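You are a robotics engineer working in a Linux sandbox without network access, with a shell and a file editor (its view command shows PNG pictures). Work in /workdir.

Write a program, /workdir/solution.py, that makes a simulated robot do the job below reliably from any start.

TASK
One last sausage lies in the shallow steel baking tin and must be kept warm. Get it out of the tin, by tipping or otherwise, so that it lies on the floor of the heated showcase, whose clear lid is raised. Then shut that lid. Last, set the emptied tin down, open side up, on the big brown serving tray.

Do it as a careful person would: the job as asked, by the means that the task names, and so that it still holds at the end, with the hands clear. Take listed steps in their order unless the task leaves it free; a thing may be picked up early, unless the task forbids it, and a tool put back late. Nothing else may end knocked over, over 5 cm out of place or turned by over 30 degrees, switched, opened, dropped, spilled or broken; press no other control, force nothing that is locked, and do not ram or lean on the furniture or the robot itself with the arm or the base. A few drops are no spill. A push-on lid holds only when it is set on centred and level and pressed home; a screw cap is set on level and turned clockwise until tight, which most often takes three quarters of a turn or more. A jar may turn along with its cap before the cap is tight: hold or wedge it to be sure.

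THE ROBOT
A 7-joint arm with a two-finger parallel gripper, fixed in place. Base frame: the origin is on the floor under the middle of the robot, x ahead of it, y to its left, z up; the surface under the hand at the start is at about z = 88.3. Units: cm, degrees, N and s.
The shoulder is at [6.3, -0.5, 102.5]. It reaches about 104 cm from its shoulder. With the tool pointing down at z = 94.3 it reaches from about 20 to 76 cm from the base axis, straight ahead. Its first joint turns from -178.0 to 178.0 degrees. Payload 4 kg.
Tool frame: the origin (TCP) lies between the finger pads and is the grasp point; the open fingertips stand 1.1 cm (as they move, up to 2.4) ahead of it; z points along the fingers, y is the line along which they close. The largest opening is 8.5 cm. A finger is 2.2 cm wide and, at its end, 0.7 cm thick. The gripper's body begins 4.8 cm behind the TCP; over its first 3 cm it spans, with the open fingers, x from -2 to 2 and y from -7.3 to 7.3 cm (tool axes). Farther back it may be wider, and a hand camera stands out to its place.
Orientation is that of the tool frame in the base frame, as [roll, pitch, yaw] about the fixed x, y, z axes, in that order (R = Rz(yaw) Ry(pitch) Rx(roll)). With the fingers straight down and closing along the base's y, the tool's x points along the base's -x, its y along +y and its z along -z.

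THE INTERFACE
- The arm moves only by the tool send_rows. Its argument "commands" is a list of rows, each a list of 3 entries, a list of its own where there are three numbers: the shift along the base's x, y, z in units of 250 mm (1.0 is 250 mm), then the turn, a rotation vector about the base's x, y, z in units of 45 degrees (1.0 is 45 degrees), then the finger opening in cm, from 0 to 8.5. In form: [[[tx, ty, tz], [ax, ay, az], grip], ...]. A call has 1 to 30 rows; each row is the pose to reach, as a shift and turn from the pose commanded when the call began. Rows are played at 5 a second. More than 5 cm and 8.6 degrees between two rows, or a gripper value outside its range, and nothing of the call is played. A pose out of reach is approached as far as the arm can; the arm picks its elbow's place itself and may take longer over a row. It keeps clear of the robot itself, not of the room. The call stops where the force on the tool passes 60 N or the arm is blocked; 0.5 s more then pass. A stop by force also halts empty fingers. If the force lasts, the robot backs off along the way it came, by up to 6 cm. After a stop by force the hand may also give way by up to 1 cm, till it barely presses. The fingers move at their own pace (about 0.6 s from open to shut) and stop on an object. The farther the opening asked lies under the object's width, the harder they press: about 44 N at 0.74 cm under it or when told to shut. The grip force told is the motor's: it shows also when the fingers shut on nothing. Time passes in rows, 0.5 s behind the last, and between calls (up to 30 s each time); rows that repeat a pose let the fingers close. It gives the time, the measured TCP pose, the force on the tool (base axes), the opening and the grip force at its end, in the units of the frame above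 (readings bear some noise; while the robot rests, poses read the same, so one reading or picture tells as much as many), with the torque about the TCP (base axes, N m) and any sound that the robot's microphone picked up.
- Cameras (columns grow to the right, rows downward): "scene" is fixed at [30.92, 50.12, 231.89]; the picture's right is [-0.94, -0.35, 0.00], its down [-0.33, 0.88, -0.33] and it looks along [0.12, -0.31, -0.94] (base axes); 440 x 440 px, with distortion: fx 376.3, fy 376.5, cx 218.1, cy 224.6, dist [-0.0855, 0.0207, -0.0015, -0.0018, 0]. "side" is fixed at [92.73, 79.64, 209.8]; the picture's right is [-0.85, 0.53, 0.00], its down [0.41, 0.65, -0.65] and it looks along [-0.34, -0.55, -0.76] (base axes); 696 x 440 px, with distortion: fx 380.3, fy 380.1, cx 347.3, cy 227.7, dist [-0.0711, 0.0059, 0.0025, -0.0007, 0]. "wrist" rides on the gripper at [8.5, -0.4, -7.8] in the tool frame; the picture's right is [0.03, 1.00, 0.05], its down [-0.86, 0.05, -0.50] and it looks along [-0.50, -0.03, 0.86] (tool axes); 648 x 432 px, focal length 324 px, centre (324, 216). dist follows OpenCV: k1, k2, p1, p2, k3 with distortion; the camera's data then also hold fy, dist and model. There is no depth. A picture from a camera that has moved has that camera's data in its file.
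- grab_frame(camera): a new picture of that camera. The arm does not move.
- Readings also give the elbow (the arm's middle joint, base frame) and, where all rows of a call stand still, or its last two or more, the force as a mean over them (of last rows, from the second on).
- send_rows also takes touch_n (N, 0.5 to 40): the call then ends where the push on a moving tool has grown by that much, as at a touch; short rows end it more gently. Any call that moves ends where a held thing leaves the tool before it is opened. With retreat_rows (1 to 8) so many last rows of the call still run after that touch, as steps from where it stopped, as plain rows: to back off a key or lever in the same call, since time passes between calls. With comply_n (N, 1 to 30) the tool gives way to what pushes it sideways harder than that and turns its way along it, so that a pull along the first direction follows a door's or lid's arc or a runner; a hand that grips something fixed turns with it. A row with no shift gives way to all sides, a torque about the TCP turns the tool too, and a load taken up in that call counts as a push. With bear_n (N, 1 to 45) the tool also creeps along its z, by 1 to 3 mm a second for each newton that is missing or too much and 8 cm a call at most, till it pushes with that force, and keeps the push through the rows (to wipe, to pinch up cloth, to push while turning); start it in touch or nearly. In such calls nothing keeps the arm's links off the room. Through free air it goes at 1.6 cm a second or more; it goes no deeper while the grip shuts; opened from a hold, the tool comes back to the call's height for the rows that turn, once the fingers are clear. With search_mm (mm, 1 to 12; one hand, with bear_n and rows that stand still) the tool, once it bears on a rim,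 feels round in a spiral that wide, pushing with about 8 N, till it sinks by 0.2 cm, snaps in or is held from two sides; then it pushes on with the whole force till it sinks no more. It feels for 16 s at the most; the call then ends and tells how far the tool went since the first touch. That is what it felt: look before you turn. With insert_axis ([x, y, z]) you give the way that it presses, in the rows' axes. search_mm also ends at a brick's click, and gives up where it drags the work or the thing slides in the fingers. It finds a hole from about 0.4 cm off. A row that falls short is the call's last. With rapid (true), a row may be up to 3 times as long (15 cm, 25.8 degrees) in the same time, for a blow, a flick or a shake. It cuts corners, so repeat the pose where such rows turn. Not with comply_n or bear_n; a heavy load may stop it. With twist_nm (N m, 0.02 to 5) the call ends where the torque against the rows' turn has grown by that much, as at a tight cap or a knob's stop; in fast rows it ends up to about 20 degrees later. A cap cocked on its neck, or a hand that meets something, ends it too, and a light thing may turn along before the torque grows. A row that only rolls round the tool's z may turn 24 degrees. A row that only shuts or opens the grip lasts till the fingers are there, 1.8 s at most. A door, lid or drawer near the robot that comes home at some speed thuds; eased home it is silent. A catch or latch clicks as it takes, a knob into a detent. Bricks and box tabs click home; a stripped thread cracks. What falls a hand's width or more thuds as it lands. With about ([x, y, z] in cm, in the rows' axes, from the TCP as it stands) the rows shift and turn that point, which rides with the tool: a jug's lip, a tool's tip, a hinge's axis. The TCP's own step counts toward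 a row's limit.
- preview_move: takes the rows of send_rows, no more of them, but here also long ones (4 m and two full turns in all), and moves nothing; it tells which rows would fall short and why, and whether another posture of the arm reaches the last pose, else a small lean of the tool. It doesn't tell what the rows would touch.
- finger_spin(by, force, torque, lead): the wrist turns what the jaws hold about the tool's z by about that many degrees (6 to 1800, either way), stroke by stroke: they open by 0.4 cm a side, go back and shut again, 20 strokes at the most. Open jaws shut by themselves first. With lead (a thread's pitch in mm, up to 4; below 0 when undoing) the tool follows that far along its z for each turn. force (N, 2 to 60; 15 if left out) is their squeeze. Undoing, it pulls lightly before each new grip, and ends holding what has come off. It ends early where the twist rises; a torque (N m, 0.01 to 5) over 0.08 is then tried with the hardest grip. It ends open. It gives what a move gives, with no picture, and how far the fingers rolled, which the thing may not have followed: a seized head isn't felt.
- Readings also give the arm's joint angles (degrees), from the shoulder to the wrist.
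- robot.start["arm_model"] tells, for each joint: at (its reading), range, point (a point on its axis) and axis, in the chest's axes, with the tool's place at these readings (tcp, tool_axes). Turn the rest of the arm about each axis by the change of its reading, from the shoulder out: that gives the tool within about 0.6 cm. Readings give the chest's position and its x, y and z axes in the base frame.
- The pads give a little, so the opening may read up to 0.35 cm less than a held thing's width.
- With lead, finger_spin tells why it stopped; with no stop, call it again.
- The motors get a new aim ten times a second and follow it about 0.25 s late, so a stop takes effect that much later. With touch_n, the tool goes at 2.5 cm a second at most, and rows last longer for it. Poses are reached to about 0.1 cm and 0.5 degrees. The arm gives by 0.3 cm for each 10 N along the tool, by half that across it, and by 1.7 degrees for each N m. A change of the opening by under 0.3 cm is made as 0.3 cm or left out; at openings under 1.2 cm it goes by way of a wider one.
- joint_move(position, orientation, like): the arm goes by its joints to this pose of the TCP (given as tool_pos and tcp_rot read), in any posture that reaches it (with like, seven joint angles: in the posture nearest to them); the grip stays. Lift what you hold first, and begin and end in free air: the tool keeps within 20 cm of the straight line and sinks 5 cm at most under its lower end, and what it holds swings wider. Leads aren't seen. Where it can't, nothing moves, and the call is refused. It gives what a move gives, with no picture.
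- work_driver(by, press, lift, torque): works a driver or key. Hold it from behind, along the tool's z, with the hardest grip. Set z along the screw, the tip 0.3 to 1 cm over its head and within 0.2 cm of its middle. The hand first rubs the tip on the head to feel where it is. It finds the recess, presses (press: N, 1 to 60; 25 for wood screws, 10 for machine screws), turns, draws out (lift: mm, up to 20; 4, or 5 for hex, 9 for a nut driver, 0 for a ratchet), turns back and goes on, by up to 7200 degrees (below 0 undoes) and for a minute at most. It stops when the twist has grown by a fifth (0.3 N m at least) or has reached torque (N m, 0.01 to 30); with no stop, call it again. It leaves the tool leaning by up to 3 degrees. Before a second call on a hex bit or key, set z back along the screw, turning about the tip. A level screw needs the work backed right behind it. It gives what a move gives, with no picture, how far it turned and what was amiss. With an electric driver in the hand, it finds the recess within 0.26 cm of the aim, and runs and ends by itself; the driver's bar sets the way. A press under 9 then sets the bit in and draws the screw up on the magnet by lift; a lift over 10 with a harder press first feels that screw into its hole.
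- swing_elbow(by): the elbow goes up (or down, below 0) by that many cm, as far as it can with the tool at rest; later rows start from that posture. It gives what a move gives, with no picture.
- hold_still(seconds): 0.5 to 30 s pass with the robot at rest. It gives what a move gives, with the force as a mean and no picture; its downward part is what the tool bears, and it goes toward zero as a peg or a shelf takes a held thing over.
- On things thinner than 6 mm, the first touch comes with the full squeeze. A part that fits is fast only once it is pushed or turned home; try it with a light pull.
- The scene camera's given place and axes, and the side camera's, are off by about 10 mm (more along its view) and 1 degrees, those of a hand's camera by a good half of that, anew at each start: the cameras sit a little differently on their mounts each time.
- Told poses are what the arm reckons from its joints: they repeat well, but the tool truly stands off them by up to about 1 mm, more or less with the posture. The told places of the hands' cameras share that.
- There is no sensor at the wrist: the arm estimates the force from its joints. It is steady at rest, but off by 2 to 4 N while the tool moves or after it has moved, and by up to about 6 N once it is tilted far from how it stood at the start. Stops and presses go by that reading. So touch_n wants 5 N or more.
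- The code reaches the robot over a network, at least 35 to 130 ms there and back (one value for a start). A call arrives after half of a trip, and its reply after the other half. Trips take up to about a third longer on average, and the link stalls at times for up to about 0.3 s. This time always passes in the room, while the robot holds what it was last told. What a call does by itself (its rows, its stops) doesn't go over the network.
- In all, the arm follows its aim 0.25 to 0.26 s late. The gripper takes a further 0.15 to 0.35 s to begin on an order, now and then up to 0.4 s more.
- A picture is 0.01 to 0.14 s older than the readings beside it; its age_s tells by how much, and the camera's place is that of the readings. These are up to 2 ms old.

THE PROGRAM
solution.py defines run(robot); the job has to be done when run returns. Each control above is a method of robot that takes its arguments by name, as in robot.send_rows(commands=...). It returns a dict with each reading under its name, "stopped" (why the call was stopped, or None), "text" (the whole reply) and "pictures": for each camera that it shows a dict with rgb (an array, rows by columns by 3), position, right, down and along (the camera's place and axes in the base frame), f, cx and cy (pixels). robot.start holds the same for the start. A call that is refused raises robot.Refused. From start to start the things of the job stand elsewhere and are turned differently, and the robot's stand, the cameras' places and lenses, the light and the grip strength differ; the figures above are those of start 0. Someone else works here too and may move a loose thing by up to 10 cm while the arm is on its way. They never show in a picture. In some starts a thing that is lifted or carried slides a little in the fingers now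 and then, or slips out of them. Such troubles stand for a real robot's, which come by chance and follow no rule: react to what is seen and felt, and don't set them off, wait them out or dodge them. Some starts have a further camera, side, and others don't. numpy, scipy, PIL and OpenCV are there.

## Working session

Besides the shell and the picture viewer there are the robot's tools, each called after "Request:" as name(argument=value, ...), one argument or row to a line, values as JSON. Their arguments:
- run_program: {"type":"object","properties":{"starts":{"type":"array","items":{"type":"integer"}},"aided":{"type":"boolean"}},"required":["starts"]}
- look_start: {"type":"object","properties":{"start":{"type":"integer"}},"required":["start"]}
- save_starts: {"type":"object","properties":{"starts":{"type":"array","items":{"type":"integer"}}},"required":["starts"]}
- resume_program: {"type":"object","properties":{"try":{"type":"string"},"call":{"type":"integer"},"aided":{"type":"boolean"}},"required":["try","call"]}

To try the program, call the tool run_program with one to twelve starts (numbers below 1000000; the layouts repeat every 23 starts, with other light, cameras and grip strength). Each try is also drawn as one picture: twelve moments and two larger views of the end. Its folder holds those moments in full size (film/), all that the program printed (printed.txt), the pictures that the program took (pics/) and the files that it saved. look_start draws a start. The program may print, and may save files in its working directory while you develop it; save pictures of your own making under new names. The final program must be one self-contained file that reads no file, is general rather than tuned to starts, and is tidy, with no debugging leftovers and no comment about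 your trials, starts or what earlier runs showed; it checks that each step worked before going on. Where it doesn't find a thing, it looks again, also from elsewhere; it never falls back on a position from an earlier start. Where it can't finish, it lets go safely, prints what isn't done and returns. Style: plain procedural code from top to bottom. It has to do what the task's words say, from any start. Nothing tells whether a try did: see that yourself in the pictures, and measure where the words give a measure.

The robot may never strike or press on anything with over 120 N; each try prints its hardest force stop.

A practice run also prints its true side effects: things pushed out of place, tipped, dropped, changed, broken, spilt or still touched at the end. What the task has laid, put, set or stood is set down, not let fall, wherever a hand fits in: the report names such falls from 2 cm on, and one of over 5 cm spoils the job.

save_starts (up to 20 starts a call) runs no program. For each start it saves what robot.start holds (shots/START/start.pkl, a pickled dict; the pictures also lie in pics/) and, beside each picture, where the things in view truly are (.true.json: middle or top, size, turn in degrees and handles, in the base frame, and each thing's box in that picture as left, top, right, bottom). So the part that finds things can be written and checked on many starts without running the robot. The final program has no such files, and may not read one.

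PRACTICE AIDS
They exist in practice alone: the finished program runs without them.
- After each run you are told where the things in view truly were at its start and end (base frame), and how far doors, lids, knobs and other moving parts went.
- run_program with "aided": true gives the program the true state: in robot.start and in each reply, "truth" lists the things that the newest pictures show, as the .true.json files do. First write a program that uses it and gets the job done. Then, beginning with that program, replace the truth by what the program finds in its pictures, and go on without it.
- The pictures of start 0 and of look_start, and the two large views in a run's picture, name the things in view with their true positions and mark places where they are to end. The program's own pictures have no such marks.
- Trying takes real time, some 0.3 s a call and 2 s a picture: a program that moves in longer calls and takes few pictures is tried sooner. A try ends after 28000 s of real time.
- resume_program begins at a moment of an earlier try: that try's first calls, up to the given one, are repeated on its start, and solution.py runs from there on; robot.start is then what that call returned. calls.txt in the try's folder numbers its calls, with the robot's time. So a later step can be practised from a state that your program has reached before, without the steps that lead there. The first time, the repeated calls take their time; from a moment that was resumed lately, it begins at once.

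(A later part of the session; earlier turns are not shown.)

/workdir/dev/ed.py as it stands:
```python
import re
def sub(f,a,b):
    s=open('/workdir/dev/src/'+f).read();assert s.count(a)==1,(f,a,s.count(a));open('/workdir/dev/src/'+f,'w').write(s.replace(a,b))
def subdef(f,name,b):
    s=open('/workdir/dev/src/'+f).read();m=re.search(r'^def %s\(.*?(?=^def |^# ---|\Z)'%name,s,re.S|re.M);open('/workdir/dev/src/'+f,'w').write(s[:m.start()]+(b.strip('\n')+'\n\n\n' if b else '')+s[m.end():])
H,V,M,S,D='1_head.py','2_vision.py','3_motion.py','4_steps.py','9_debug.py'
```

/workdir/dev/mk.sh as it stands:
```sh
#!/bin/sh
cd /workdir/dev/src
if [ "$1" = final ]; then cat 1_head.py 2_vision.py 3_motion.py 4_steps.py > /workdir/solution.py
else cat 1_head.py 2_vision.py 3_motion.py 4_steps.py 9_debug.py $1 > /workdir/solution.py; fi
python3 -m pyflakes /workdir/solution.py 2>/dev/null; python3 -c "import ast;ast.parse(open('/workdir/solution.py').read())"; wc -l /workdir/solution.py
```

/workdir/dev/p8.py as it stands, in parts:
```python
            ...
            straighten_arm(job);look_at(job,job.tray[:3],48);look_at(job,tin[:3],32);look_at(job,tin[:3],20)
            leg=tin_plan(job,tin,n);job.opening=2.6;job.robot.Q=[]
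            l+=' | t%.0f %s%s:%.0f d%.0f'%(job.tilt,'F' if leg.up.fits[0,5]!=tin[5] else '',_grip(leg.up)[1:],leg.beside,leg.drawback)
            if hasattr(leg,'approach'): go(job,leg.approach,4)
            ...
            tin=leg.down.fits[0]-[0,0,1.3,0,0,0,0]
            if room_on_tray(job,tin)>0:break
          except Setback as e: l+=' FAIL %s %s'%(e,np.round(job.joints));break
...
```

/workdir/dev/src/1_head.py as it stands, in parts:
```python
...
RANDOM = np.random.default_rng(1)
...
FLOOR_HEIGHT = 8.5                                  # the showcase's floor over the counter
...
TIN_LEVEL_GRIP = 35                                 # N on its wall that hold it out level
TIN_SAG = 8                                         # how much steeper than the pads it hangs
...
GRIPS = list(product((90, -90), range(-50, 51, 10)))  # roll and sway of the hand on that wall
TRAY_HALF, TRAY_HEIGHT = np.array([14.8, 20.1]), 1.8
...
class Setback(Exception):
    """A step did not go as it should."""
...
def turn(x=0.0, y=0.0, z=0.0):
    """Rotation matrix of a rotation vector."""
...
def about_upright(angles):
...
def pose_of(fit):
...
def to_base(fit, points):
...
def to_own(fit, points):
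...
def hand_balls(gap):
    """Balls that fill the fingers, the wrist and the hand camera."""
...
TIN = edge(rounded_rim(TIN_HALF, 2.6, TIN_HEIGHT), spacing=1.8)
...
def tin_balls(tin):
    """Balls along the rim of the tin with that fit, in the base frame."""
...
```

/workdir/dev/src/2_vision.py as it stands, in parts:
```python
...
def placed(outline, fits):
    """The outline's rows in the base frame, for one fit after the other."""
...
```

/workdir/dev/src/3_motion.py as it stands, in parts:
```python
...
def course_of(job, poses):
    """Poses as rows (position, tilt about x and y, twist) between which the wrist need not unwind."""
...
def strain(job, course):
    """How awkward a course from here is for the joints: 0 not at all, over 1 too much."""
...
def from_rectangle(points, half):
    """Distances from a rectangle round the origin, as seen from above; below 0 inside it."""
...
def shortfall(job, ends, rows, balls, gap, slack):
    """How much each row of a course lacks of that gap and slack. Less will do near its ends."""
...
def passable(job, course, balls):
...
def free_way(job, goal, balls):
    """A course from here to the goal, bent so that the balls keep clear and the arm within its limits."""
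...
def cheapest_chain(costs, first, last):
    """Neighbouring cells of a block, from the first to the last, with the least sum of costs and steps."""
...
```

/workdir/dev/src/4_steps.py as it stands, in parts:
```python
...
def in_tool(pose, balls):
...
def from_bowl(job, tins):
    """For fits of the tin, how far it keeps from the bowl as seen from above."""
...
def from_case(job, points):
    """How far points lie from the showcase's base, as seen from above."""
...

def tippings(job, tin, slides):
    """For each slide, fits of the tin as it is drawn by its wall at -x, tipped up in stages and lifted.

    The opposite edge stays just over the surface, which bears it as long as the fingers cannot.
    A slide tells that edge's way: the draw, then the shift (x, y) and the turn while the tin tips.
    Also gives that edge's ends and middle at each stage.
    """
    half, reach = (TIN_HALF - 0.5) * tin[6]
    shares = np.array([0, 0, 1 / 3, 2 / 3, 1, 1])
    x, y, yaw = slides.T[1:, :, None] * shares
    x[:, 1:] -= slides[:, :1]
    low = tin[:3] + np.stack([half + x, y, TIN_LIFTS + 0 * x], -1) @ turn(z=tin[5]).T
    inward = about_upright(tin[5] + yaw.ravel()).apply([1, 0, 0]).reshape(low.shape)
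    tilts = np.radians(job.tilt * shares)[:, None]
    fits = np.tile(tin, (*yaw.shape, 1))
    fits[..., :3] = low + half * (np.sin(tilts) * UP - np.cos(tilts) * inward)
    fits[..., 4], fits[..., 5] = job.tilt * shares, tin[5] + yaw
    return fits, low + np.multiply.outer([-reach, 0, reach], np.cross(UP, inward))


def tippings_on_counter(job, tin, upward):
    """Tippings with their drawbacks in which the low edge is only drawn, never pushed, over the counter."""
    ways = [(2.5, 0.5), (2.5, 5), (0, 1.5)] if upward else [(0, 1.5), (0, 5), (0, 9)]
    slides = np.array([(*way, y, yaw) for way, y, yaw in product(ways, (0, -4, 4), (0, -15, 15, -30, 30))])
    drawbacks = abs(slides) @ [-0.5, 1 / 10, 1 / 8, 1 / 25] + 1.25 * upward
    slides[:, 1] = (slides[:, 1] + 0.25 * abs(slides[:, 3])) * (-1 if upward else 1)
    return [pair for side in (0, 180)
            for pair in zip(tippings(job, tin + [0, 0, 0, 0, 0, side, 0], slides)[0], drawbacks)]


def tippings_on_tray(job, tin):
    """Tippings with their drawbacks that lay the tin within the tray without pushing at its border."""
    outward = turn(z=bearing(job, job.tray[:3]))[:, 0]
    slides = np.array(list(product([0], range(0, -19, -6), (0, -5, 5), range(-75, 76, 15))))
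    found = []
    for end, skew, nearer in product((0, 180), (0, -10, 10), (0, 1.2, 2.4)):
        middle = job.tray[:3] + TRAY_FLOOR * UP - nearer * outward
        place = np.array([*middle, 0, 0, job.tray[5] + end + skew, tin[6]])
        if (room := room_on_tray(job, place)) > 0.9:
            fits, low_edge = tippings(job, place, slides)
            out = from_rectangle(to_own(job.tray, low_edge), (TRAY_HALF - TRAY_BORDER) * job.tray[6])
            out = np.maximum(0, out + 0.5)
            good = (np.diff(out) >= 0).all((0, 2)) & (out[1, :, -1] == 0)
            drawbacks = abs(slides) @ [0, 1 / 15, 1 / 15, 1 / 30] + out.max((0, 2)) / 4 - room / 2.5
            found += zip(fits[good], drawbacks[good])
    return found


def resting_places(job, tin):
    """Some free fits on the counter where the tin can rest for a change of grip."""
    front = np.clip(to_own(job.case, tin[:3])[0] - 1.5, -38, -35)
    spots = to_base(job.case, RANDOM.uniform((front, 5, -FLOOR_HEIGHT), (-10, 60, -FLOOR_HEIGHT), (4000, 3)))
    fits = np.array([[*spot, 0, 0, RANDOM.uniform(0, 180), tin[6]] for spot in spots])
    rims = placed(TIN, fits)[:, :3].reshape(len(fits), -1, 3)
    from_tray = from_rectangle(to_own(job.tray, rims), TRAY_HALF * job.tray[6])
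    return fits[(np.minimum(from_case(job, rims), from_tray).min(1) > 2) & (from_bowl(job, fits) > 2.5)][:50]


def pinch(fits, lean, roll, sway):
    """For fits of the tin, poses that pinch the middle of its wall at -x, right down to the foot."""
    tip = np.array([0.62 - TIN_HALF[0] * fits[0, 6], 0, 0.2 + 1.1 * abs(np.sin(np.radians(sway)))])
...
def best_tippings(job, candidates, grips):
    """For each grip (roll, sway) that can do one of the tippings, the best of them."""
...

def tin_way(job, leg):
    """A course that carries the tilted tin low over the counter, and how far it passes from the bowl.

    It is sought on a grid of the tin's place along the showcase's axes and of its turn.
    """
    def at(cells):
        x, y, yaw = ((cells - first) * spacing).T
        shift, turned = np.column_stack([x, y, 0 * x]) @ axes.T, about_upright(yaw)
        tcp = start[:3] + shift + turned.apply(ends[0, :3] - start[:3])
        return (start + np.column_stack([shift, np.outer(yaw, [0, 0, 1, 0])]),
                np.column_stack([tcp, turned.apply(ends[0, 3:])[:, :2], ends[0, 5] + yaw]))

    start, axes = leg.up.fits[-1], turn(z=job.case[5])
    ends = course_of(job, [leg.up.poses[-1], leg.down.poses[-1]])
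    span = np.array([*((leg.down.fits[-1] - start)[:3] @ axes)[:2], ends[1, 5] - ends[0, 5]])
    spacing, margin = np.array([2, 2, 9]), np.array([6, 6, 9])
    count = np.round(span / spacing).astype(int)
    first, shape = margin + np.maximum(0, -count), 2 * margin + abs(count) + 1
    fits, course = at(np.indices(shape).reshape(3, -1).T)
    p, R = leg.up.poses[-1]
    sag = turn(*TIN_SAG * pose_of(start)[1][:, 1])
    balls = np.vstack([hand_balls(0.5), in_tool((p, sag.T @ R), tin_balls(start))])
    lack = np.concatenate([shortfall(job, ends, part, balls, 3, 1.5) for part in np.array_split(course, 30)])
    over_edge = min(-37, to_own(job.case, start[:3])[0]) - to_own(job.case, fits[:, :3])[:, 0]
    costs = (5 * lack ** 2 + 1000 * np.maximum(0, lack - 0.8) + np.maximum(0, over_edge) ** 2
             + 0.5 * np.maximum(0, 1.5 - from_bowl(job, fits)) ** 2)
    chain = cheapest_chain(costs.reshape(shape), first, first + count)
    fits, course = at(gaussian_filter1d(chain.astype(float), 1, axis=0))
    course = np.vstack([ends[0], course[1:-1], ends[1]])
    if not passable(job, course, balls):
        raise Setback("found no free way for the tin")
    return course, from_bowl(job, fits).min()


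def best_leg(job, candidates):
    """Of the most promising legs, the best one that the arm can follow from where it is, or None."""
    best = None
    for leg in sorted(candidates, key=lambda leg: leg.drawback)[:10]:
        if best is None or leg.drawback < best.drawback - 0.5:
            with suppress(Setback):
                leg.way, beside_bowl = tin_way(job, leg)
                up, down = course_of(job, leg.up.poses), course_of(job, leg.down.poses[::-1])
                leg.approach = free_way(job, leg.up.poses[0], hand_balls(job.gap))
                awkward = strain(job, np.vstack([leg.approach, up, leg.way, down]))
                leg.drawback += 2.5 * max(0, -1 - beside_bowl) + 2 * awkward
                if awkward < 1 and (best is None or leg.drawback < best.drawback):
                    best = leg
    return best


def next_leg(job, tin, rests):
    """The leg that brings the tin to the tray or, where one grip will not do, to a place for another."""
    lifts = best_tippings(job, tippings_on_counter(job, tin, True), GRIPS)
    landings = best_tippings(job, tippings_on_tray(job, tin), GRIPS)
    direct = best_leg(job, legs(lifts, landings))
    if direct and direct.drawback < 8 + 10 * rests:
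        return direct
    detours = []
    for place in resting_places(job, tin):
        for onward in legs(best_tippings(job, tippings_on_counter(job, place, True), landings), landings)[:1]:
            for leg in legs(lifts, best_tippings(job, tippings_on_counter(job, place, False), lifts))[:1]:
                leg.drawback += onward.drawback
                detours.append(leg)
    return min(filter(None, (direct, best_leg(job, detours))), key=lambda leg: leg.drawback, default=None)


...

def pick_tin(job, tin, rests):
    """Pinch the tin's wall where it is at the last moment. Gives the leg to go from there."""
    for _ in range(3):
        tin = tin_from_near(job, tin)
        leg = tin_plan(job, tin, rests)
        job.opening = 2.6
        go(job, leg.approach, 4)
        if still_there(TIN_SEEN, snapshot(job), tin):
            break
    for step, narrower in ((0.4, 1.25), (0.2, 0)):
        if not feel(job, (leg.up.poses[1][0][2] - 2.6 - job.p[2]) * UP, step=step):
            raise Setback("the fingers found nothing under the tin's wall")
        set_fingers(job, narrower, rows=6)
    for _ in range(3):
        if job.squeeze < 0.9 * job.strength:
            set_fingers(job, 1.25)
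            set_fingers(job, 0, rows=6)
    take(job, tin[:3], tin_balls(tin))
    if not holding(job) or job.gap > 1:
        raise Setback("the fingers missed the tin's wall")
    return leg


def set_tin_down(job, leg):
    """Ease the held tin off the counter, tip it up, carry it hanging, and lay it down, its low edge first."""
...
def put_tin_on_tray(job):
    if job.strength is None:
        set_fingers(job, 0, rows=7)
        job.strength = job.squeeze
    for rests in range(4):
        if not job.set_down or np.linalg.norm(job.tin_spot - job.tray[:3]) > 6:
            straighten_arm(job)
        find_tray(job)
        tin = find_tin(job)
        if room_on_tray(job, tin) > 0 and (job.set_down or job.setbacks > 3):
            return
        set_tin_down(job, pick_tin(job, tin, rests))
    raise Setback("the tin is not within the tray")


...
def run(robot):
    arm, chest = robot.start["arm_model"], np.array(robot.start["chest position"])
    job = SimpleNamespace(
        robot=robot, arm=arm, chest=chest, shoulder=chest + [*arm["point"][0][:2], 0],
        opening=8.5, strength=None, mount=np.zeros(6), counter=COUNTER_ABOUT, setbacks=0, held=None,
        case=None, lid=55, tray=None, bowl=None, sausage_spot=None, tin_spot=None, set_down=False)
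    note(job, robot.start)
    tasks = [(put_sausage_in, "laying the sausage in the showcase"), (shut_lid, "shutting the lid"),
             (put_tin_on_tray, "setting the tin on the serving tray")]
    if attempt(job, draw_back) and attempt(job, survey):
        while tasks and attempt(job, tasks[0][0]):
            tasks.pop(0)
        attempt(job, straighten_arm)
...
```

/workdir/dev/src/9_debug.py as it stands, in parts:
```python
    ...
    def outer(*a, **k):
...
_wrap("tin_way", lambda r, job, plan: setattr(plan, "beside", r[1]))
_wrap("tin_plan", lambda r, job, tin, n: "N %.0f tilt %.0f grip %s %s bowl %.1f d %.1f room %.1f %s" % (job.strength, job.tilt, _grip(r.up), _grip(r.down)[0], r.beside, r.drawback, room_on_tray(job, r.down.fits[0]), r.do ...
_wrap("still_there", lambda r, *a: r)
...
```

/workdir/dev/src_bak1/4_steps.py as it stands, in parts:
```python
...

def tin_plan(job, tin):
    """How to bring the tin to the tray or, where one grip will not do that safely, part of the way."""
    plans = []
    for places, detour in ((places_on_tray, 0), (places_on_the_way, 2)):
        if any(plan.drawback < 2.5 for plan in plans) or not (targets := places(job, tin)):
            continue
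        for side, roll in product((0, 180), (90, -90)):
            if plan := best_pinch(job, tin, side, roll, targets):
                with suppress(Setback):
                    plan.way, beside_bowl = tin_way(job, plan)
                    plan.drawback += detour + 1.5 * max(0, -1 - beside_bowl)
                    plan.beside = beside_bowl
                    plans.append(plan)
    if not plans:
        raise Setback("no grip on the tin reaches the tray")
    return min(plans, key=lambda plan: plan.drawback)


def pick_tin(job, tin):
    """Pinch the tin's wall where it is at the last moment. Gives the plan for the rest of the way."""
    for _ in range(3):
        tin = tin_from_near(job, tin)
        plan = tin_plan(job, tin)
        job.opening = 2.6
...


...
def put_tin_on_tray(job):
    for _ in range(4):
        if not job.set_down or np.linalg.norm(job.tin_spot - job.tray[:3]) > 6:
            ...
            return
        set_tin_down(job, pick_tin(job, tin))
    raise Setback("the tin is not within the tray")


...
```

```bash
cd /workdir/dev && cp -r src src_bak3 && cat > e7.py <<'E'
from ed import *
sub(S,"def tippings(job, tin, slides):","def tippings(tin, tilt, slides):")
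sub(S,"tilts = np.radians(job.tilt * shares)[:, None]","tilts = np.radians(tilt * shares)[:, None]")
sub(S,"fits[..., 4], fits[..., 5] = job.tilt * shares, tin[5] + yaw","fits[..., 4], fits[..., 5] = tilt * shares, tin[5] + yaw")
sub(S,"def tippings_on_counter(job, tin, upward):","def tippings_on_counter(tin, tilt, upward):")
sub(S,"abs(slides) @ [-0.5, 1 / 10, 1 / 8, 1 / 25] + 1.25 * upward","abs(slides) @ [-0.8, 1 / 10, 1 / 8, 1 / 25] + 2 * upward")
sub(S,"tippings(job, tin + [0, 0, 0, 0, 0, side, 0], slides)","tippings(tin + [0, 0, 0, 0, 0, side, 0], tilt, slides)")
sub(S,"def tippings_on_tray(job, tin):","def tippings_on_tray(job, tin, tilt):")
sub(S,"tippings(job, place, slides)","tippings(place, tilt, slides)")
subdef(S,'resting_places','''
def resting_places(job, tin):
    """Free fits, spread over the counter, where the tin can rest for a change of grip."""
    front = np.clip(to_own(job.case, tin[:3])[0] - 1.5, -38, -35)
    spots = to_base(job.case, RANDOM.uniform((front, 10, -FLOOR_HEIGHT), (-4, 60, -FLOOR_HEIGHT), (9000, 3)))
    fits = np.array([[*spot, 0, 0, RANDOM.uniform(0, 180), tin[6]] for spot in spots])
    rims = placed(TIN, fits)[:, :3].reshape(len(fits), -1, 3)
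    from_tray = from_rectangle(to_own(job.tray, rims), TRAY_HALF * job.tray[6])
    fits = fits[(np.minimum(from_case(job, rims), from_tray).min(1) > 2) & (from_bowl(job, fits) > 2.5)]
    distinct = np.unique(np.round(fits[:, [0, 1, 5]] / [6, 6, 25]), axis=0, return_index=True)[1]
    return fits[np.sort(distinct)][:60]
''')
subdef(S,'tin_way','''
def tin_way(job, leg):
    """A course that carries the tilted tin low over the counter, and the drawback of its worst place for a slip.

    It is sought on a grid of the tin's place along the showcase's axes and of its turn.
    """
    def at(cells):
        x, y, yaw = ((cells - first) * spacing).T
        shift, turned = np.column_stack([x, y, 0 * x]) @ axes.T, about_upright(yaw)
        tcp = start[:3] + shift + turned.apply(ends[0, :3] - start[:3])
        fits = start + np.column_stack([shift, np.outer(yaw, [0, 0, 1, 0])])
        over_edge = min(-37, to_own(job.case, leg.up.fits[0, :3])[0]) - to_own(job.case, fits[:, :3])[:, 0]
        peril = np.maximum(0, np.maximum(1.5 * over_edge, 1.5 - from_bowl(job, fits)))
        return np.column_stack([tcp, turned.apply(ends[0, 3:])[:, :2], ends[0, 5] + yaw]), peril

    start, axes = leg.up.fits[-1], turn(z=job.case[5])
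    ends = course_of(job, [leg.up.poses[-1], leg.down.poses[-1]])
    span = np.array([*((leg.down.fits[-1] - start)[:3] @ axes)[:2], ends[1, 5] - ends[0, 5]])
    spacing, margin = np.array([2, 2, 9]), np.array([6, 6, 9])
    count = np.round(span / spacing).astype(int)
    first, shape = margin + np.maximum(0, -count), 2 * margin + abs(count) + 1
    course, peril = at(np.indices(shape).reshape(3, -1).T)
    p, R = leg.up.poses[-1]
    sag = turn(*TIN_SAG * pose_of(start)[1][:, 1])
    balls = np.vstack([hand_balls(0.5), in_tool((p, sag.T @ R), tin_balls(start))])
    lack = np.concatenate([shortfall(job, ends, part, balls, 3, 1.5) for part in np.array_split(course, 30)])
    costs = 5 * lack ** 2 + 1000 * np.maximum(0, lack - 0.8) + 0.5 * peril ** 2
    chain = cheapest_chain(costs.reshape(shape), first, first + count)
    course, peril = at(gaussian_filter1d(chain.astype(float), 1, axis=0))
    course = np.vstack([ends[0], course[1:-1], ends[1]])
    if not passable(job, course, balls):
        raise Setback("found no free way for the tin")
    return course, 2.5 * max(0, peril.max() - 2.5)
''')
subdef(S,'legs','''
def legs(lifts, landings, drawback):
    """Pairs of a lift and a landing with the same grip, the best first."""
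    pairs = [SimpleNamespace(up=lifts[grip], down=landings[grip], onward=None,
                             drawback=drawback + lifts[grip].drawback + landings[grip].drawback)
             for grip in lifts if grip in landings]
    return sorted(pairs, key=lambda leg: leg.drawback)


def detours(job, tin, tilt, lifts, landings, drawback):
    """Legs to resting places, each with its onward leg to the tray."""
    found = []
    for place in resting_places(job, tin):
        from_there = best_tippings(job, tippings_on_counter(place, tilt, True), landings)
        for onward in legs(from_there, landings, drawback)[:1]:
            down_there = best_tippings(job, tippings_on_counter(place, tilt, False), lifts)
            for leg in legs(lifts, down_there, onward.drawback)[:1]:
                leg.onward = onward
                found.append(leg)
    return found
''')
subdef(S,'best_leg','''
def best_leg(job, candidates, best):
    """The best of the legs that the arm can follow from where it is, unless the best so far is as good."""
    for leg in sorted(candidates, key=lambda leg: leg.drawback)[:40]:
        if leg.drawback < best.drawback - 0.5:
            with suppress(Setback):
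                leg.way, perilous = tin_way(job, leg)
                leg.drawback += perilous + (tin_way(job, leg.onward)[1] if leg.onward else 0)
                up, down = course_of(job, leg.up.poses), course_of(job, leg.down.poses[::-1])
                leg.approach = free_way(job, leg.up.poses[0], hand_balls(job.gap))
                awkward = strain(job, np.vstack([leg.approach, up, leg.way, down]))
                leg.drawback += 2 * awkward
                if awkward < 1 and leg.drawback < best.drawback:
                    best = leg
    return best
''')
subdef(S,'next_leg','')
subdef(S,'tin_plan','''
def tin_plan(job, tin):
    """The leg that brings the tin to the tray or, where one grip will not do well, to a place for another.

    The weaker the grip, the steeper the tin is to hang, as far as the arm and the room allow.
    """
    safe = np.degrees(np.arccos(np.clip(job.strength / (TIN_LEVEL_GRIP * tin[6] ** 2), 0.53, 0.8)))
    best = SimpleNamespace(drawback=np.inf)
    for resting, tilt in product((False, True), np.arange(safe, 12, -8)):
        drawback = (safe - tilt) / 4 * (1 + resting) + 10 * job.rests * resting
        if best.drawback > drawback + 4 + 5 * resting:
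            lifts = best_tippings(job, tippings_on_counter(tin, tilt, True), GRIPS)
            landings = best_tippings(job, tippings_on_tray(job, tin, tilt), GRIPS)
            if resting:
                best = best_leg(job, detours(job, tin, tilt, lifts, landings, drawback), best)
            else:
                best = best_leg(job, legs(lifts, landings, drawback), best)
    if np.isinf(best.drawback):
        raise Setback("no grip on the tin reaches the tray")
    return best
''')
sub(S,"def pick_tin(job, tin, rests):","def pick_tin(job, tin):")
sub(S,"leg = tin_plan(job, tin, rests)","leg = tin_plan(job, tin)")
sub(S,"    for rests in range(4):","    for _ in range(4):")
sub(S,"set_tin_down(job, pick_tin(job, tin, rests))","set_tin_down(job, pick_tin(job, tin))\n        job.rests += 1")
sub(S,"setbacks=0, held=None,","setbacks=0, rests=0,\n        held=None,")
sub(S,"held=None,\n        case=None,","held=None, case=None,")
sub(D,"lambda r, job, tin, n: \"N %.0f tilt %.0f grip %s %s bowl %.1f d %.1f room %.1f %s\" % (job.strength, job.tilt,","lambda r, job, tin: \"N %.0f tilt %.0f grip %s %s bowl %.1f d %.1f room %.1f %s\" % (job.strength, r.up.fits[-1, 4],")
E
python3 e7.py
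sed -i 's/leg=tin_plan(job,tin,n)/job.rests=n;leg=tin_plan(job,tin)/; s/%(job.tilt,/%(leg.up.fits[-1,4],/' p8.py
sed -i "s/            if room_on_tray(job,tin)>0:break/            if room_on_tray(job,tin)>0:break\n            l+=' @%s%.0f'%(to_own(job.case,tin[:3])[:2].round(),wrap(tin[5]-job.case[5]))/" p8.py
export OMP_NUM_THREADS=1; (timeout 570 python3 p8.py 0 1 20 3,2,4 > out/a.txt 2>&1 & timeout 570 python3 p8.py 1 1 20 19,11 > out/b.txt 2>&1; wait); cat out/a.txt out/b.txt
```

```text
3 | t42 (-90, 30):2 d11 [ 52 68 70 174] j6>43 36s
2 | t48 (90, -10):0 d11 [ 27 30 42 125] j6>38 37s
4 | t25 F(90, 10):0 d12 [50 20 27 96] j6>44 44s
19 | t50 (-90, 0):0 d20 [44 20 16 78] j6>37 @[-36. 22.]10 | t50 (-90, -10):0 d28 [44 14 20 87] j6>44 @[-35. 13.]-0 | t58 (-90, 50):0 d9 [105 114 117 121] j6>43 146s
11 | t50 F(-90, 30):0 d11 [ 80 34 30 136] j6>32 30s
```

```bash
cd /workdir/dev && cat src/x1.py src/x4.py; grep -n "shut_lid ==" ../runs/040_start{95,72,88}/log.txt; for r in 95 72 88; do T=$(grep "shut_lid ==" ../runs/040_start$r/log.txt | cut -d' ' -f1 | tr -d t); echo $r $T; awk -v T=$T '{print}' ../runs/040_start$r/calls.txt | grep -n -E " ($T|$((T-1))|$((T+1)))\.[0-9]" | cut -c1-150; done
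```

```text
def mkjob(robot):
    job = SimpleNamespace(robot=robot, opening=0, mount=np.zeros(6), counter=88.3, setbacks=0, held=None,
        shoulder=np.array([6., 0, 102.5]), case=None, lid=0, tray=None, bowl=None)
    note(job, robot.start); return job
def tell(job, s):
    r = job.robot.grab_frame(camera="wrist"); _truth(r)
    print(s, "gap %.2f %.0fN" % (job.gap, job.squeeze), _last["wrist_force"], _t("baking tray"), _T["baking tray"]["foot_top_z"][0])
def run(robot):
    job = mkjob(robot); tell(job, "start")
    t = _T["baking tray"]; c = np.array(t["centre"]); inward = turn(z=t["yaw"] + 90)[:, 0]
    inward *= np.sign(inward @ (c - job.p)); pivot = c + 7.6 * inward - 0.7 * UP; axis = np.cross(UP, inward)
    p0, R0 = job.p, job.R
    def at(a, h): return pivot + turn(*a * axis) @ (p0 - pivot) + h * UP - inward * 7 * (1 - np.cos(np.radians(a))), turn(*a * axis) @ R0
    try:
        move(job, *[at(a, 0) for a in range(0, 56, 5)], step=1.5); tell(job, "55 down")
        move(job, at(55, 5), step=1.2); tell(job, "55 up")
        for a in (55, 45, 35, 25, 15, 5):
            move(job, at(a, 5), step=1.2)
            move(job, at(a, 10), at(a, 5), at(a, 10), at(a, 5), step=2.5)
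            note(job, robot.hold_still(seconds=6)); tell(job, str(a))
            if job.gap < 0.1: break
    except Setback as e: print(e); tell(job, "end")

def mkjob(robot):
    job = SimpleNamespace(robot=robot, opening=0, mount=np.zeros(6), counter=88.3, setbacks=0, held=None,
        shoulder=np.array([6., 0, 102.5]), case=None, lid=0, tray=None, bowl=None)
    note(job, robot.start); return job
def tell(job, s):
    f = _last["wrist_force"]
    r = job.robot.grab_frame(camera="wrist"); _truth(r)
    print(s, "t%.1f" % _last["clock"], job.p, "gap %.2f %.0fN" % (job.gap, job.squeeze), f, _t("baking tray"), _T["baking tray"]["foot_top_z"])
../runs/040_start95/log.txt:77:t140 shut_lid ==== DONE (46s)
../runs/040_start72/log.txt:77:t145 shut_lid ==== DONE (44s)
../runs/040_start88/log.txt:75:t138 shut_lid ==== DONE (51s)
95 140
64:64 139.0 s grab_frame
65:65 140.2 s send_rows
66:66 140.2 s grab_frame
72 145
65:65 145.0 s send_rows
66:66 145.2 s grab_frame
88 138
63:63 137.7 s send_rows
64:64 137.7 s grab_frame
```

```bash
cd /workdir/runs && for f in $(grep -l "55 up" */printed.txt); do echo $f; cut -c1-130 $f; done; cat ../dev/src/x7.py; for f in 03[5789]*/printed.txt; do echo $f; cut -c1-150 $f | head -20; done
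```

```text
012_start53/printed.txt
start gap 0.39 23N [-0.6, 0.7, 2.1]  TRUE [30.8, 23.0, 88.7] yaw -92.0 tilt 0 88.0
55 down gap 0.39 23N [-0.3, 1.1, 0.2]  TRUE [29.8, 23.2, 94.8] yaw -93.0 tilt 53 87.5
55 up gap 0.39 22N [1.1, 1.3, -4.0]  TRUE [30.5, 22.9, 99.4] yaw -91.0 tilt 59 91.5
55 gap 0.39 22N [-0.5, 0.0, -1.2]  TRUE [30.6, 22.9, 99.3] yaw -91.0 tilt 59 91.6
45 gap 0.43 23N [-1.0, -0.1, -2.9]  TRUE [30.9, 22.8, 98.3] yaw -90.0 tilt 52 91.0
stopped in row 8: the held thing left the tool; the commanded pose is now the measured one
end gap 0.00 20N [2.2, -0.3, 3.0]  TRUE [33.9, 22.1, 88.8] yaw -90.0 tilt 1 88.0
013_start62/printed.txt
start gap 0.40 20N [0.6, 1.5, -3.9]  TRUE [17.6, -30.7, 89.7] yaw -119.0 tilt 1 88.8
55 down gap 0.40 20N [-0.5, 0.2, -1.2]  TRUE [16.7, -30.1, 95.8] yaw -120.0 tilt 54 88.3
55 up gap 0.40 20N [-1.2, -0.7, -5.3]  TRUE [17.0, -30.5, 100.5] yaw -119.0 tilt 59 92.6
55 gap 0.40 20N [-0.2, -1.2, -4.7]  TRUE [16.9, -30.6, 100.4] yaw -118.0 tilt 58 92.5
45 gap 0.40 20N [-0.4, 0.1, -5.1]  TRUE [17.1, -30.6, 99.5] yaw -118.0 tilt 49 92.4
35 gap 0.43 20N [0.2, 0.7, -5.5]  TRUE [17.5, -30.8, 98.3] yaw -118.0 tilt 42 91.9
25 gap 0.61 22N [-1.1, 0.8, -5.9]  TRUE [18.1, -31.1, 96.2] yaw -118.0 tilt 39 90.0
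15 gap 0.61 23N [-1.0, 0.5, -6.3]  TRUE [18.3, -31.3, 94.0] yaw -118.0 tilt 34 88.5
stopped in row 4: the held thing left the tool; the commanded pose is now the measured one
end gap 0.00 18N [0.8, 1.1, -3.3]  TRUE [20.0, -32.0, 89.7] yaw -118.0 tilt 1 88.8

def mkjob(robot):
    job = SimpleNamespace(robot=robot, opening=0, mount=np.zeros(6), counter=88.3, setbacks=0, held=None,
        shoulder=np.array([6., 0, 102.5]), case=None, lid=0, tray=None, bowl=None)
    note(job, robot.start); return job
def tell(job, s):
    f = _last["wrist_force"]
    r = job.robot.grab_frame(camera="wrist"); _truth(r)
    print(s, "t%.1f" % _last["clock"], job.p, "gap %.2f %.0fN" % (job.gap, job.squeeze), f, _t("baking tray"), _T["baking tray"]["foot_top_z"])
def run(robot):
    job = mkjob(robot); tell(job, "start")
    t = _T["baking tray"]; c = np.array(t["centre"]); inward = turn(z=t["yaw"] + 90)[:, 0]
    inward *= np.sign(inward @ (c - job.p)); pivot = c + 7.55 * t["size"][0] / 30.7 * inward - 0.6 * UP; axis = np.cross(UP, inward)
    p0, R0 = job.p, job.R; lean = 10 if job.gap > .5 else 0
    def at(a, d, h=1.5, yaw=0):
        R = turn(z=yaw) @ turn(*a * axis)
        return pivot + R @ (p0 - pivot) + h * UP - inward * d, turn(z=yaw) @ turn(*max(0, a - lean) * axis) @ R0
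    def do(*poses, step=1.5):
        s = follow(job, course_of(job, [(job.p, job.R), *poses]), step)
        return "ok" if not s else "STOP %s %s" % (s[11:30], job.p)
    def own(s):
        tell(job, s); print("     in tool", (_T["baking tray"]["centre"] - job.p) @ job.R)
    for a in ((0, 0, 0.4), (0, 0, 0.8), (0, 0, 1.3), (0, 1.2), (0, 2.5), (6, 2.5), (12, 2.5), (24, 2.5), (37, 2.5, 2.5), (37, 2.5, 7)):
        own("%s %s" % (a, do(at(*a))))
        if job.gap < .1: return
    for k in range(1):
        own(do(at(37, 2.5, 7, -25), at(37, 2.5, 7, 25), at(37, 2.5, 7), step=2))
        if job.gap < .1: return
035_start73/printed.txt
start t169.3 [40.12 19.61 90.24] gap 0.36 39N [-0.9, -1.0, -2.5]  TRUE [31.6, 17.7, 88.1] yaw -86.0 tilt 1 [87.2, 88.9]
(0, 2.5) STOP row 2: the held thi [42.64 19.76 91.72] t170.9 [42.64 19.76 91.72] gap 0.00 34N [0.1, -0.3, -2.4]  TRUE [33.8, 17.8, 88.1] yaw -85.0 til
     in tool [ 2.08 -7.19  6.25]
037_start84/printed.txt
start t196.8 [34.64  6.07 91.15] gap 0.56 30N [1.3, 1.4, 4.9]  TRUE [42.6, 7.0, 89.1] yaw -88.0 tilt 1 [88.3, 90.0]
(0, 2.5) ok t197.8 [32.09  6.01 92.53] gap 0.00 25N [0.0, -1.4, 1.4]  TRUE [41.0, 6.9, 89.1] yaw -89.0 tilt 1 [88.3, 89.9]
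     in tool [ 0.32 -8.19  4.97]
038_start73/printed.txt
start t169.3 [40.12 19.61 90.24] gap 0.36 39N [-0.9, -1.0, -2.5]  TRUE [31.6, 17.7, 88.1] yaw -86.0 tilt 1 [87.2, 88.9]
(0, 0, 0.4) ok t170.1 [40.23 19.59 90.62] gap 0.36 39N [-0.4, -1.0, -5.4]  TRUE [31.7, 17.7, 88.2] yaw -86.0 tilt 2 [87.2, 89.3]
     in tool [ 1.48 -7.32  5.15]
(0, 0, 0.8) ok t170.9 [40.09 19.7  91.01] gap 0.36 40N [-0.6, -0.6, -5.3]  TRUE [31.6, 17.7, 88.4] yaw -85.0 tilt 4 [87.2, 89.7]
     in tool [ 1.54 -7.22  5.33]
(0, 0, 1.3) ok t171.7 [40.13 19.53 91.52] gap 0.40 39N [0.1, -0.4, -6.5]  TRUE [31.6, 17.6, 88.9] yaw -85.0 tilt 4 [87.5, 90.3]
     in tool [ 1.55 -7.24  5.34]
(0, 1.2) ok t172.5 [41.34 19.68 91.82] gap 0.40 40N [-0.9, -0.7, -6.5]  TRUE [32.8, 17.7, 89.2] yaw -85.0 tilt 4 [87.9, 90.5]
     in tool [ 1.54 -7.2   5.43]
(0, 2.5) ok t173.3 [42.59 19.8  91.75] gap 0.40 39N [-0.4, -2.0, -5.3]  TRUE [34.1, 17.7, 89.1] yaw -85.0 tilt 4 [87.8, 90.5]
     in tool [ 1.52 -7.18  5.45]
(6, 2.5) ok t174.3 [42.21 19.82 93.47] gap 0.40 40N [0.5, -0.8, -5.7]  TRUE [34.0, 17.9, 90.0] yaw -85.0 tilt 10 [87.7, 92.2]
     in tool [ 1.54 -7.19  5.39]
(12, 2.5) ok t175.3 [41.67 19.74 95.07] gap 0.40 40N [-0.6, -1.3, -6.1]  TRUE [33.9, 17.7, 90.7] yaw -85.0 tilt 16 [87.6, 93.8]
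     in tool [ 1.45 -7.23  5.4 ]
(24, 2.5) ok t176.6 [40.11 19.52 98.19] gap 0.40 40N [-0.2, -0.3, -5.1]  TRUE [33.4, 17.7, 92.3] yaw -85.0 tilt 28 [87.6, 96.9]
     in tool [ 1.55 -7.21  5.35]
(37, 2.5, 2.5) ok t178.2 [ 37.68  19.48 102.04] gap 0.40 39N [-2.2, -0.2, -5.0]  TRUE [32.8, 17.8, 94.1] yaw -84.0 tilt 43 [87.6, 100.7]
     in tool [ 1.97 -7.06  6.  ]
(37, 2.5, 7) ok t179.6 [ 37.63  19.41 106.58] gap 0.40 40N [-0.7, -1.1, -6.5]  TRUE [32.8, 17.6, 98.6] yaw -83.0 tilt 43 [92.0, 105.2]
039_start84/printed.txt
start t196.8 [34.64  6.07 91.15] gap 0.56 30N [1.3, 1.4, 4.9]  TRUE [42.6, 7.0, 89.1] yaw -88.0 tilt 1 [88.3, 90.0]
(0, 0, 0.4) ok t197.6 [34.64  6.06 91.47] gap 0.53 30N [0.7, -0.5, 0.9]  TRUE [42.6, 7.0, 89.3] yaw -88.0 tilt 1 [88.5, 90.0]
     in tool [ 0.03 -7.45  3.66]
(0, 0, 0.8) ok t198.4 [34.65  6.06 91.91] gap 0.47 29N [0.5, -0.2, 0.3]  TRUE [42.6, 7.0, 89.5] yaw -88.0 tilt 2 [88.4, 90.5]
     in tool [ 0.07 -7.4   3.89]
(0, 0, 1.3) ok t199.3 [34.63  6.04 92.51] gap 0.43 29N [1.1, 0.4, -1.6]  TRUE [42.5, 7.0, 89.8] yaw -88.0 tilt 5 [88.4, 91.1]
     in tool [ 0.08 -7.26  4.18]
(0, 1.2) ok t200.2 [33.38  6.06 92.57] gap 0.43 30N [2.1, -1.8, 1.8]  TRUE [41.3, 7.0, 89.8] yaw -88.0 tilt 5 [88.4, 91.1]
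     in tool [ 0.17 -7.3   4.24]
(0, 2.5) ok t201.0 [32.25  6.03 92.69] gap 0.43 29N [3.5, 0.3, 2.2]  TRUE [40.2, 7.0, 89.8] yaw -88.0 tilt 5 [88.4, 91.2]
     in tool [ 0.11 -7.31  4.37]
(6, 2.5) ok t202.0 [32.33  5.94 94.19] gap 0.37 29N [-0.3, -0.9, -1.6]  TRUE [40.1, 7.0, 90.5] yaw -88.0 tilt 11 [88.4, 92.7]
     in tool [ 0.13 -7.03  5.07]
(12, 2.5) ok t203.0 [33.07  6.03 95.81] gap 0.40 28N [1.2, -1.4, -2.9]  TRUE [40.6, 7.1, 91.3] yaw -87.0 tilt 17 [88.3, 94.4]
     in tool [ 0.23 -6.83  5.61]
(24, 2.5) ok t204.3 [34.61  6.13 98.69] gap 0.40 29N [-2.0, -1.6, -3.3]  TRUE [41.0, 7.2, 92.8] yaw -87.0 tilt 29 [88.2, 97.3]
     in tool [ 0.16 -6.71  5.63]
(37, 2.5, 2.5) ok t205.5 [ 36.79   6.06 102.47] gap 0.40 28N [-1.5, -0.5, -1.6]  TRUE [41.7, 7.1, 95.2] yaw -87.0 tilt 42 [89.1, 101.2]
     in tool [ 0.2  -6.79  5.65]
(37, 2.5, 7) ok t206.7 [ 36.89   6.19 106.88] gap 0.40 29N [-1.0, -0.4, -3.3]  TRUE [41.7, 7.2, 99.6] yaw -87.0 tilt 42 [93.6, 105.6]
```

```bash
cd /workdir/dev && python3 - <<'E'
from ed import *
sub(S,"drawback = (safe - tilt) / 4 * (1 + resting) + 10 * job.rests * resting","drawback = (safe - tilt) ** 2 / 50 * (1 + resting) + 10 * job.rests * resting")
E
export OMP_NUM_THREADS=1; (python3 p8.py 0 1 20 > out/a.txt 2>&1 & python3 p8.py 1 1 20 > out/b.txt 2>&1; wait); cat out/a.txt out/b.txt | sort -n
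```

```text
0 | t55 F(90, 30):0 d10 [64 11 40 53] j6>48 @[-37. 37.]157 | t55 (90, -30):0 d4 [40 57 74 91] j6>16 31s
1 | t55 (-90, 0):0 d9 [79 23 31 61] j6>44 @[-29. 55.]-31 | t55 F(90, -50):0 d5 [ 55 69 101 139] j6>-84 25s
2 | t56 F(90, 10):0 d9 [14 10 33 81] j6>36 @[-35. 35.]178 | t48 F(90, -20):0 d7 [ 33 20 38 145] j6>41 39s
3 | t42 (-90, 30):2 d12 [ 53 68 70 174] j6>43 36s
4 | t41 F(90, 20):3 d16 [ 50 31 44 124] j6>44 40s
5 | t54 (90, 10):0 d11 [53 84 36 82] j6>40 @[-17. 58.]-162 | t54 (90, -30):0 d5 [ 45 43 34 133] j6>23 31s
6 | t46 (90, 30):0 d5 [ 49 65 77 123] j6>46 12s
7 | t50 (-90, -10):0 d15 [76 27 31 73] j6>40 @[-33. 42.]-56 | t58 (-90, 20):0 d8 [54 26 47 58] j6>37 36s
8 | t58 F(90, 40):0 d12 [64 11 88 95] j6>11 @[-11. 50.]-107 | t58 F(90, -50):0 d5 [98 70 27 87] j6>-20 42s
9 | t40 F(90, 30):0 d12 [ 51 29 57 122] j6>49 38s
10 | t39 F(90, 20):0 d11 [ 54 26 42 125] j6>45 30s
11 | t50 F(-90, 30):0 d10 [ 80 34 30 136] j6>32 25s
12 | t50 (-90, 30):0 d7 [ 29 31 59 161] j6>40 9s
13 | t58 F(-90, 20):0 d6 [ 79 43 54 154] j6>29 8s
14 | t45 (90, 10):0 d12 [64 35 40 98] j6>31 @[-38. 32.]-27 | t53 F(90, -40):0 d7 [ 91 48 64 162] j6>10 65s
15 | t54 (-90, 50):0 d6 [114 117 101 119] j6>22 8s
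16 | t58 F(90, 40):0 d5 [ 55 34 62 119] j6>18 7s
17 | t57 F(-90, 20):0 d2 [ 60 28 49 142] j6>30 5s
18 | t58 (-90, 30):1 d13 [ 95 19 51 148] j6>9 @[-34. 47.]-55 | t50 F(90, -40):0 d8 [ 75 46 64 101] j6>8 61s
19 | t58 F(90, 10):2 d19 [48 15 45 71] j6>46 @[-36. 32.]-162 | t50 F(-90, 40):0 d13 [ 43 29 59 165] j6>39 78s
20 | t44 (-90, -40):0 d7 [ 32 34 68 128] j6>43 8s
21 | t44 F(-90, 40):0 d9 [ 62 63 50 151] j6>16 13s
22 | t50 (-90, 20):0 d8 [ 62 81 77 139] j6>25 14s
```

```bash
cd /workdir/dev && ./mk.sh
```

```text
1371 /workdir/solution.py
```

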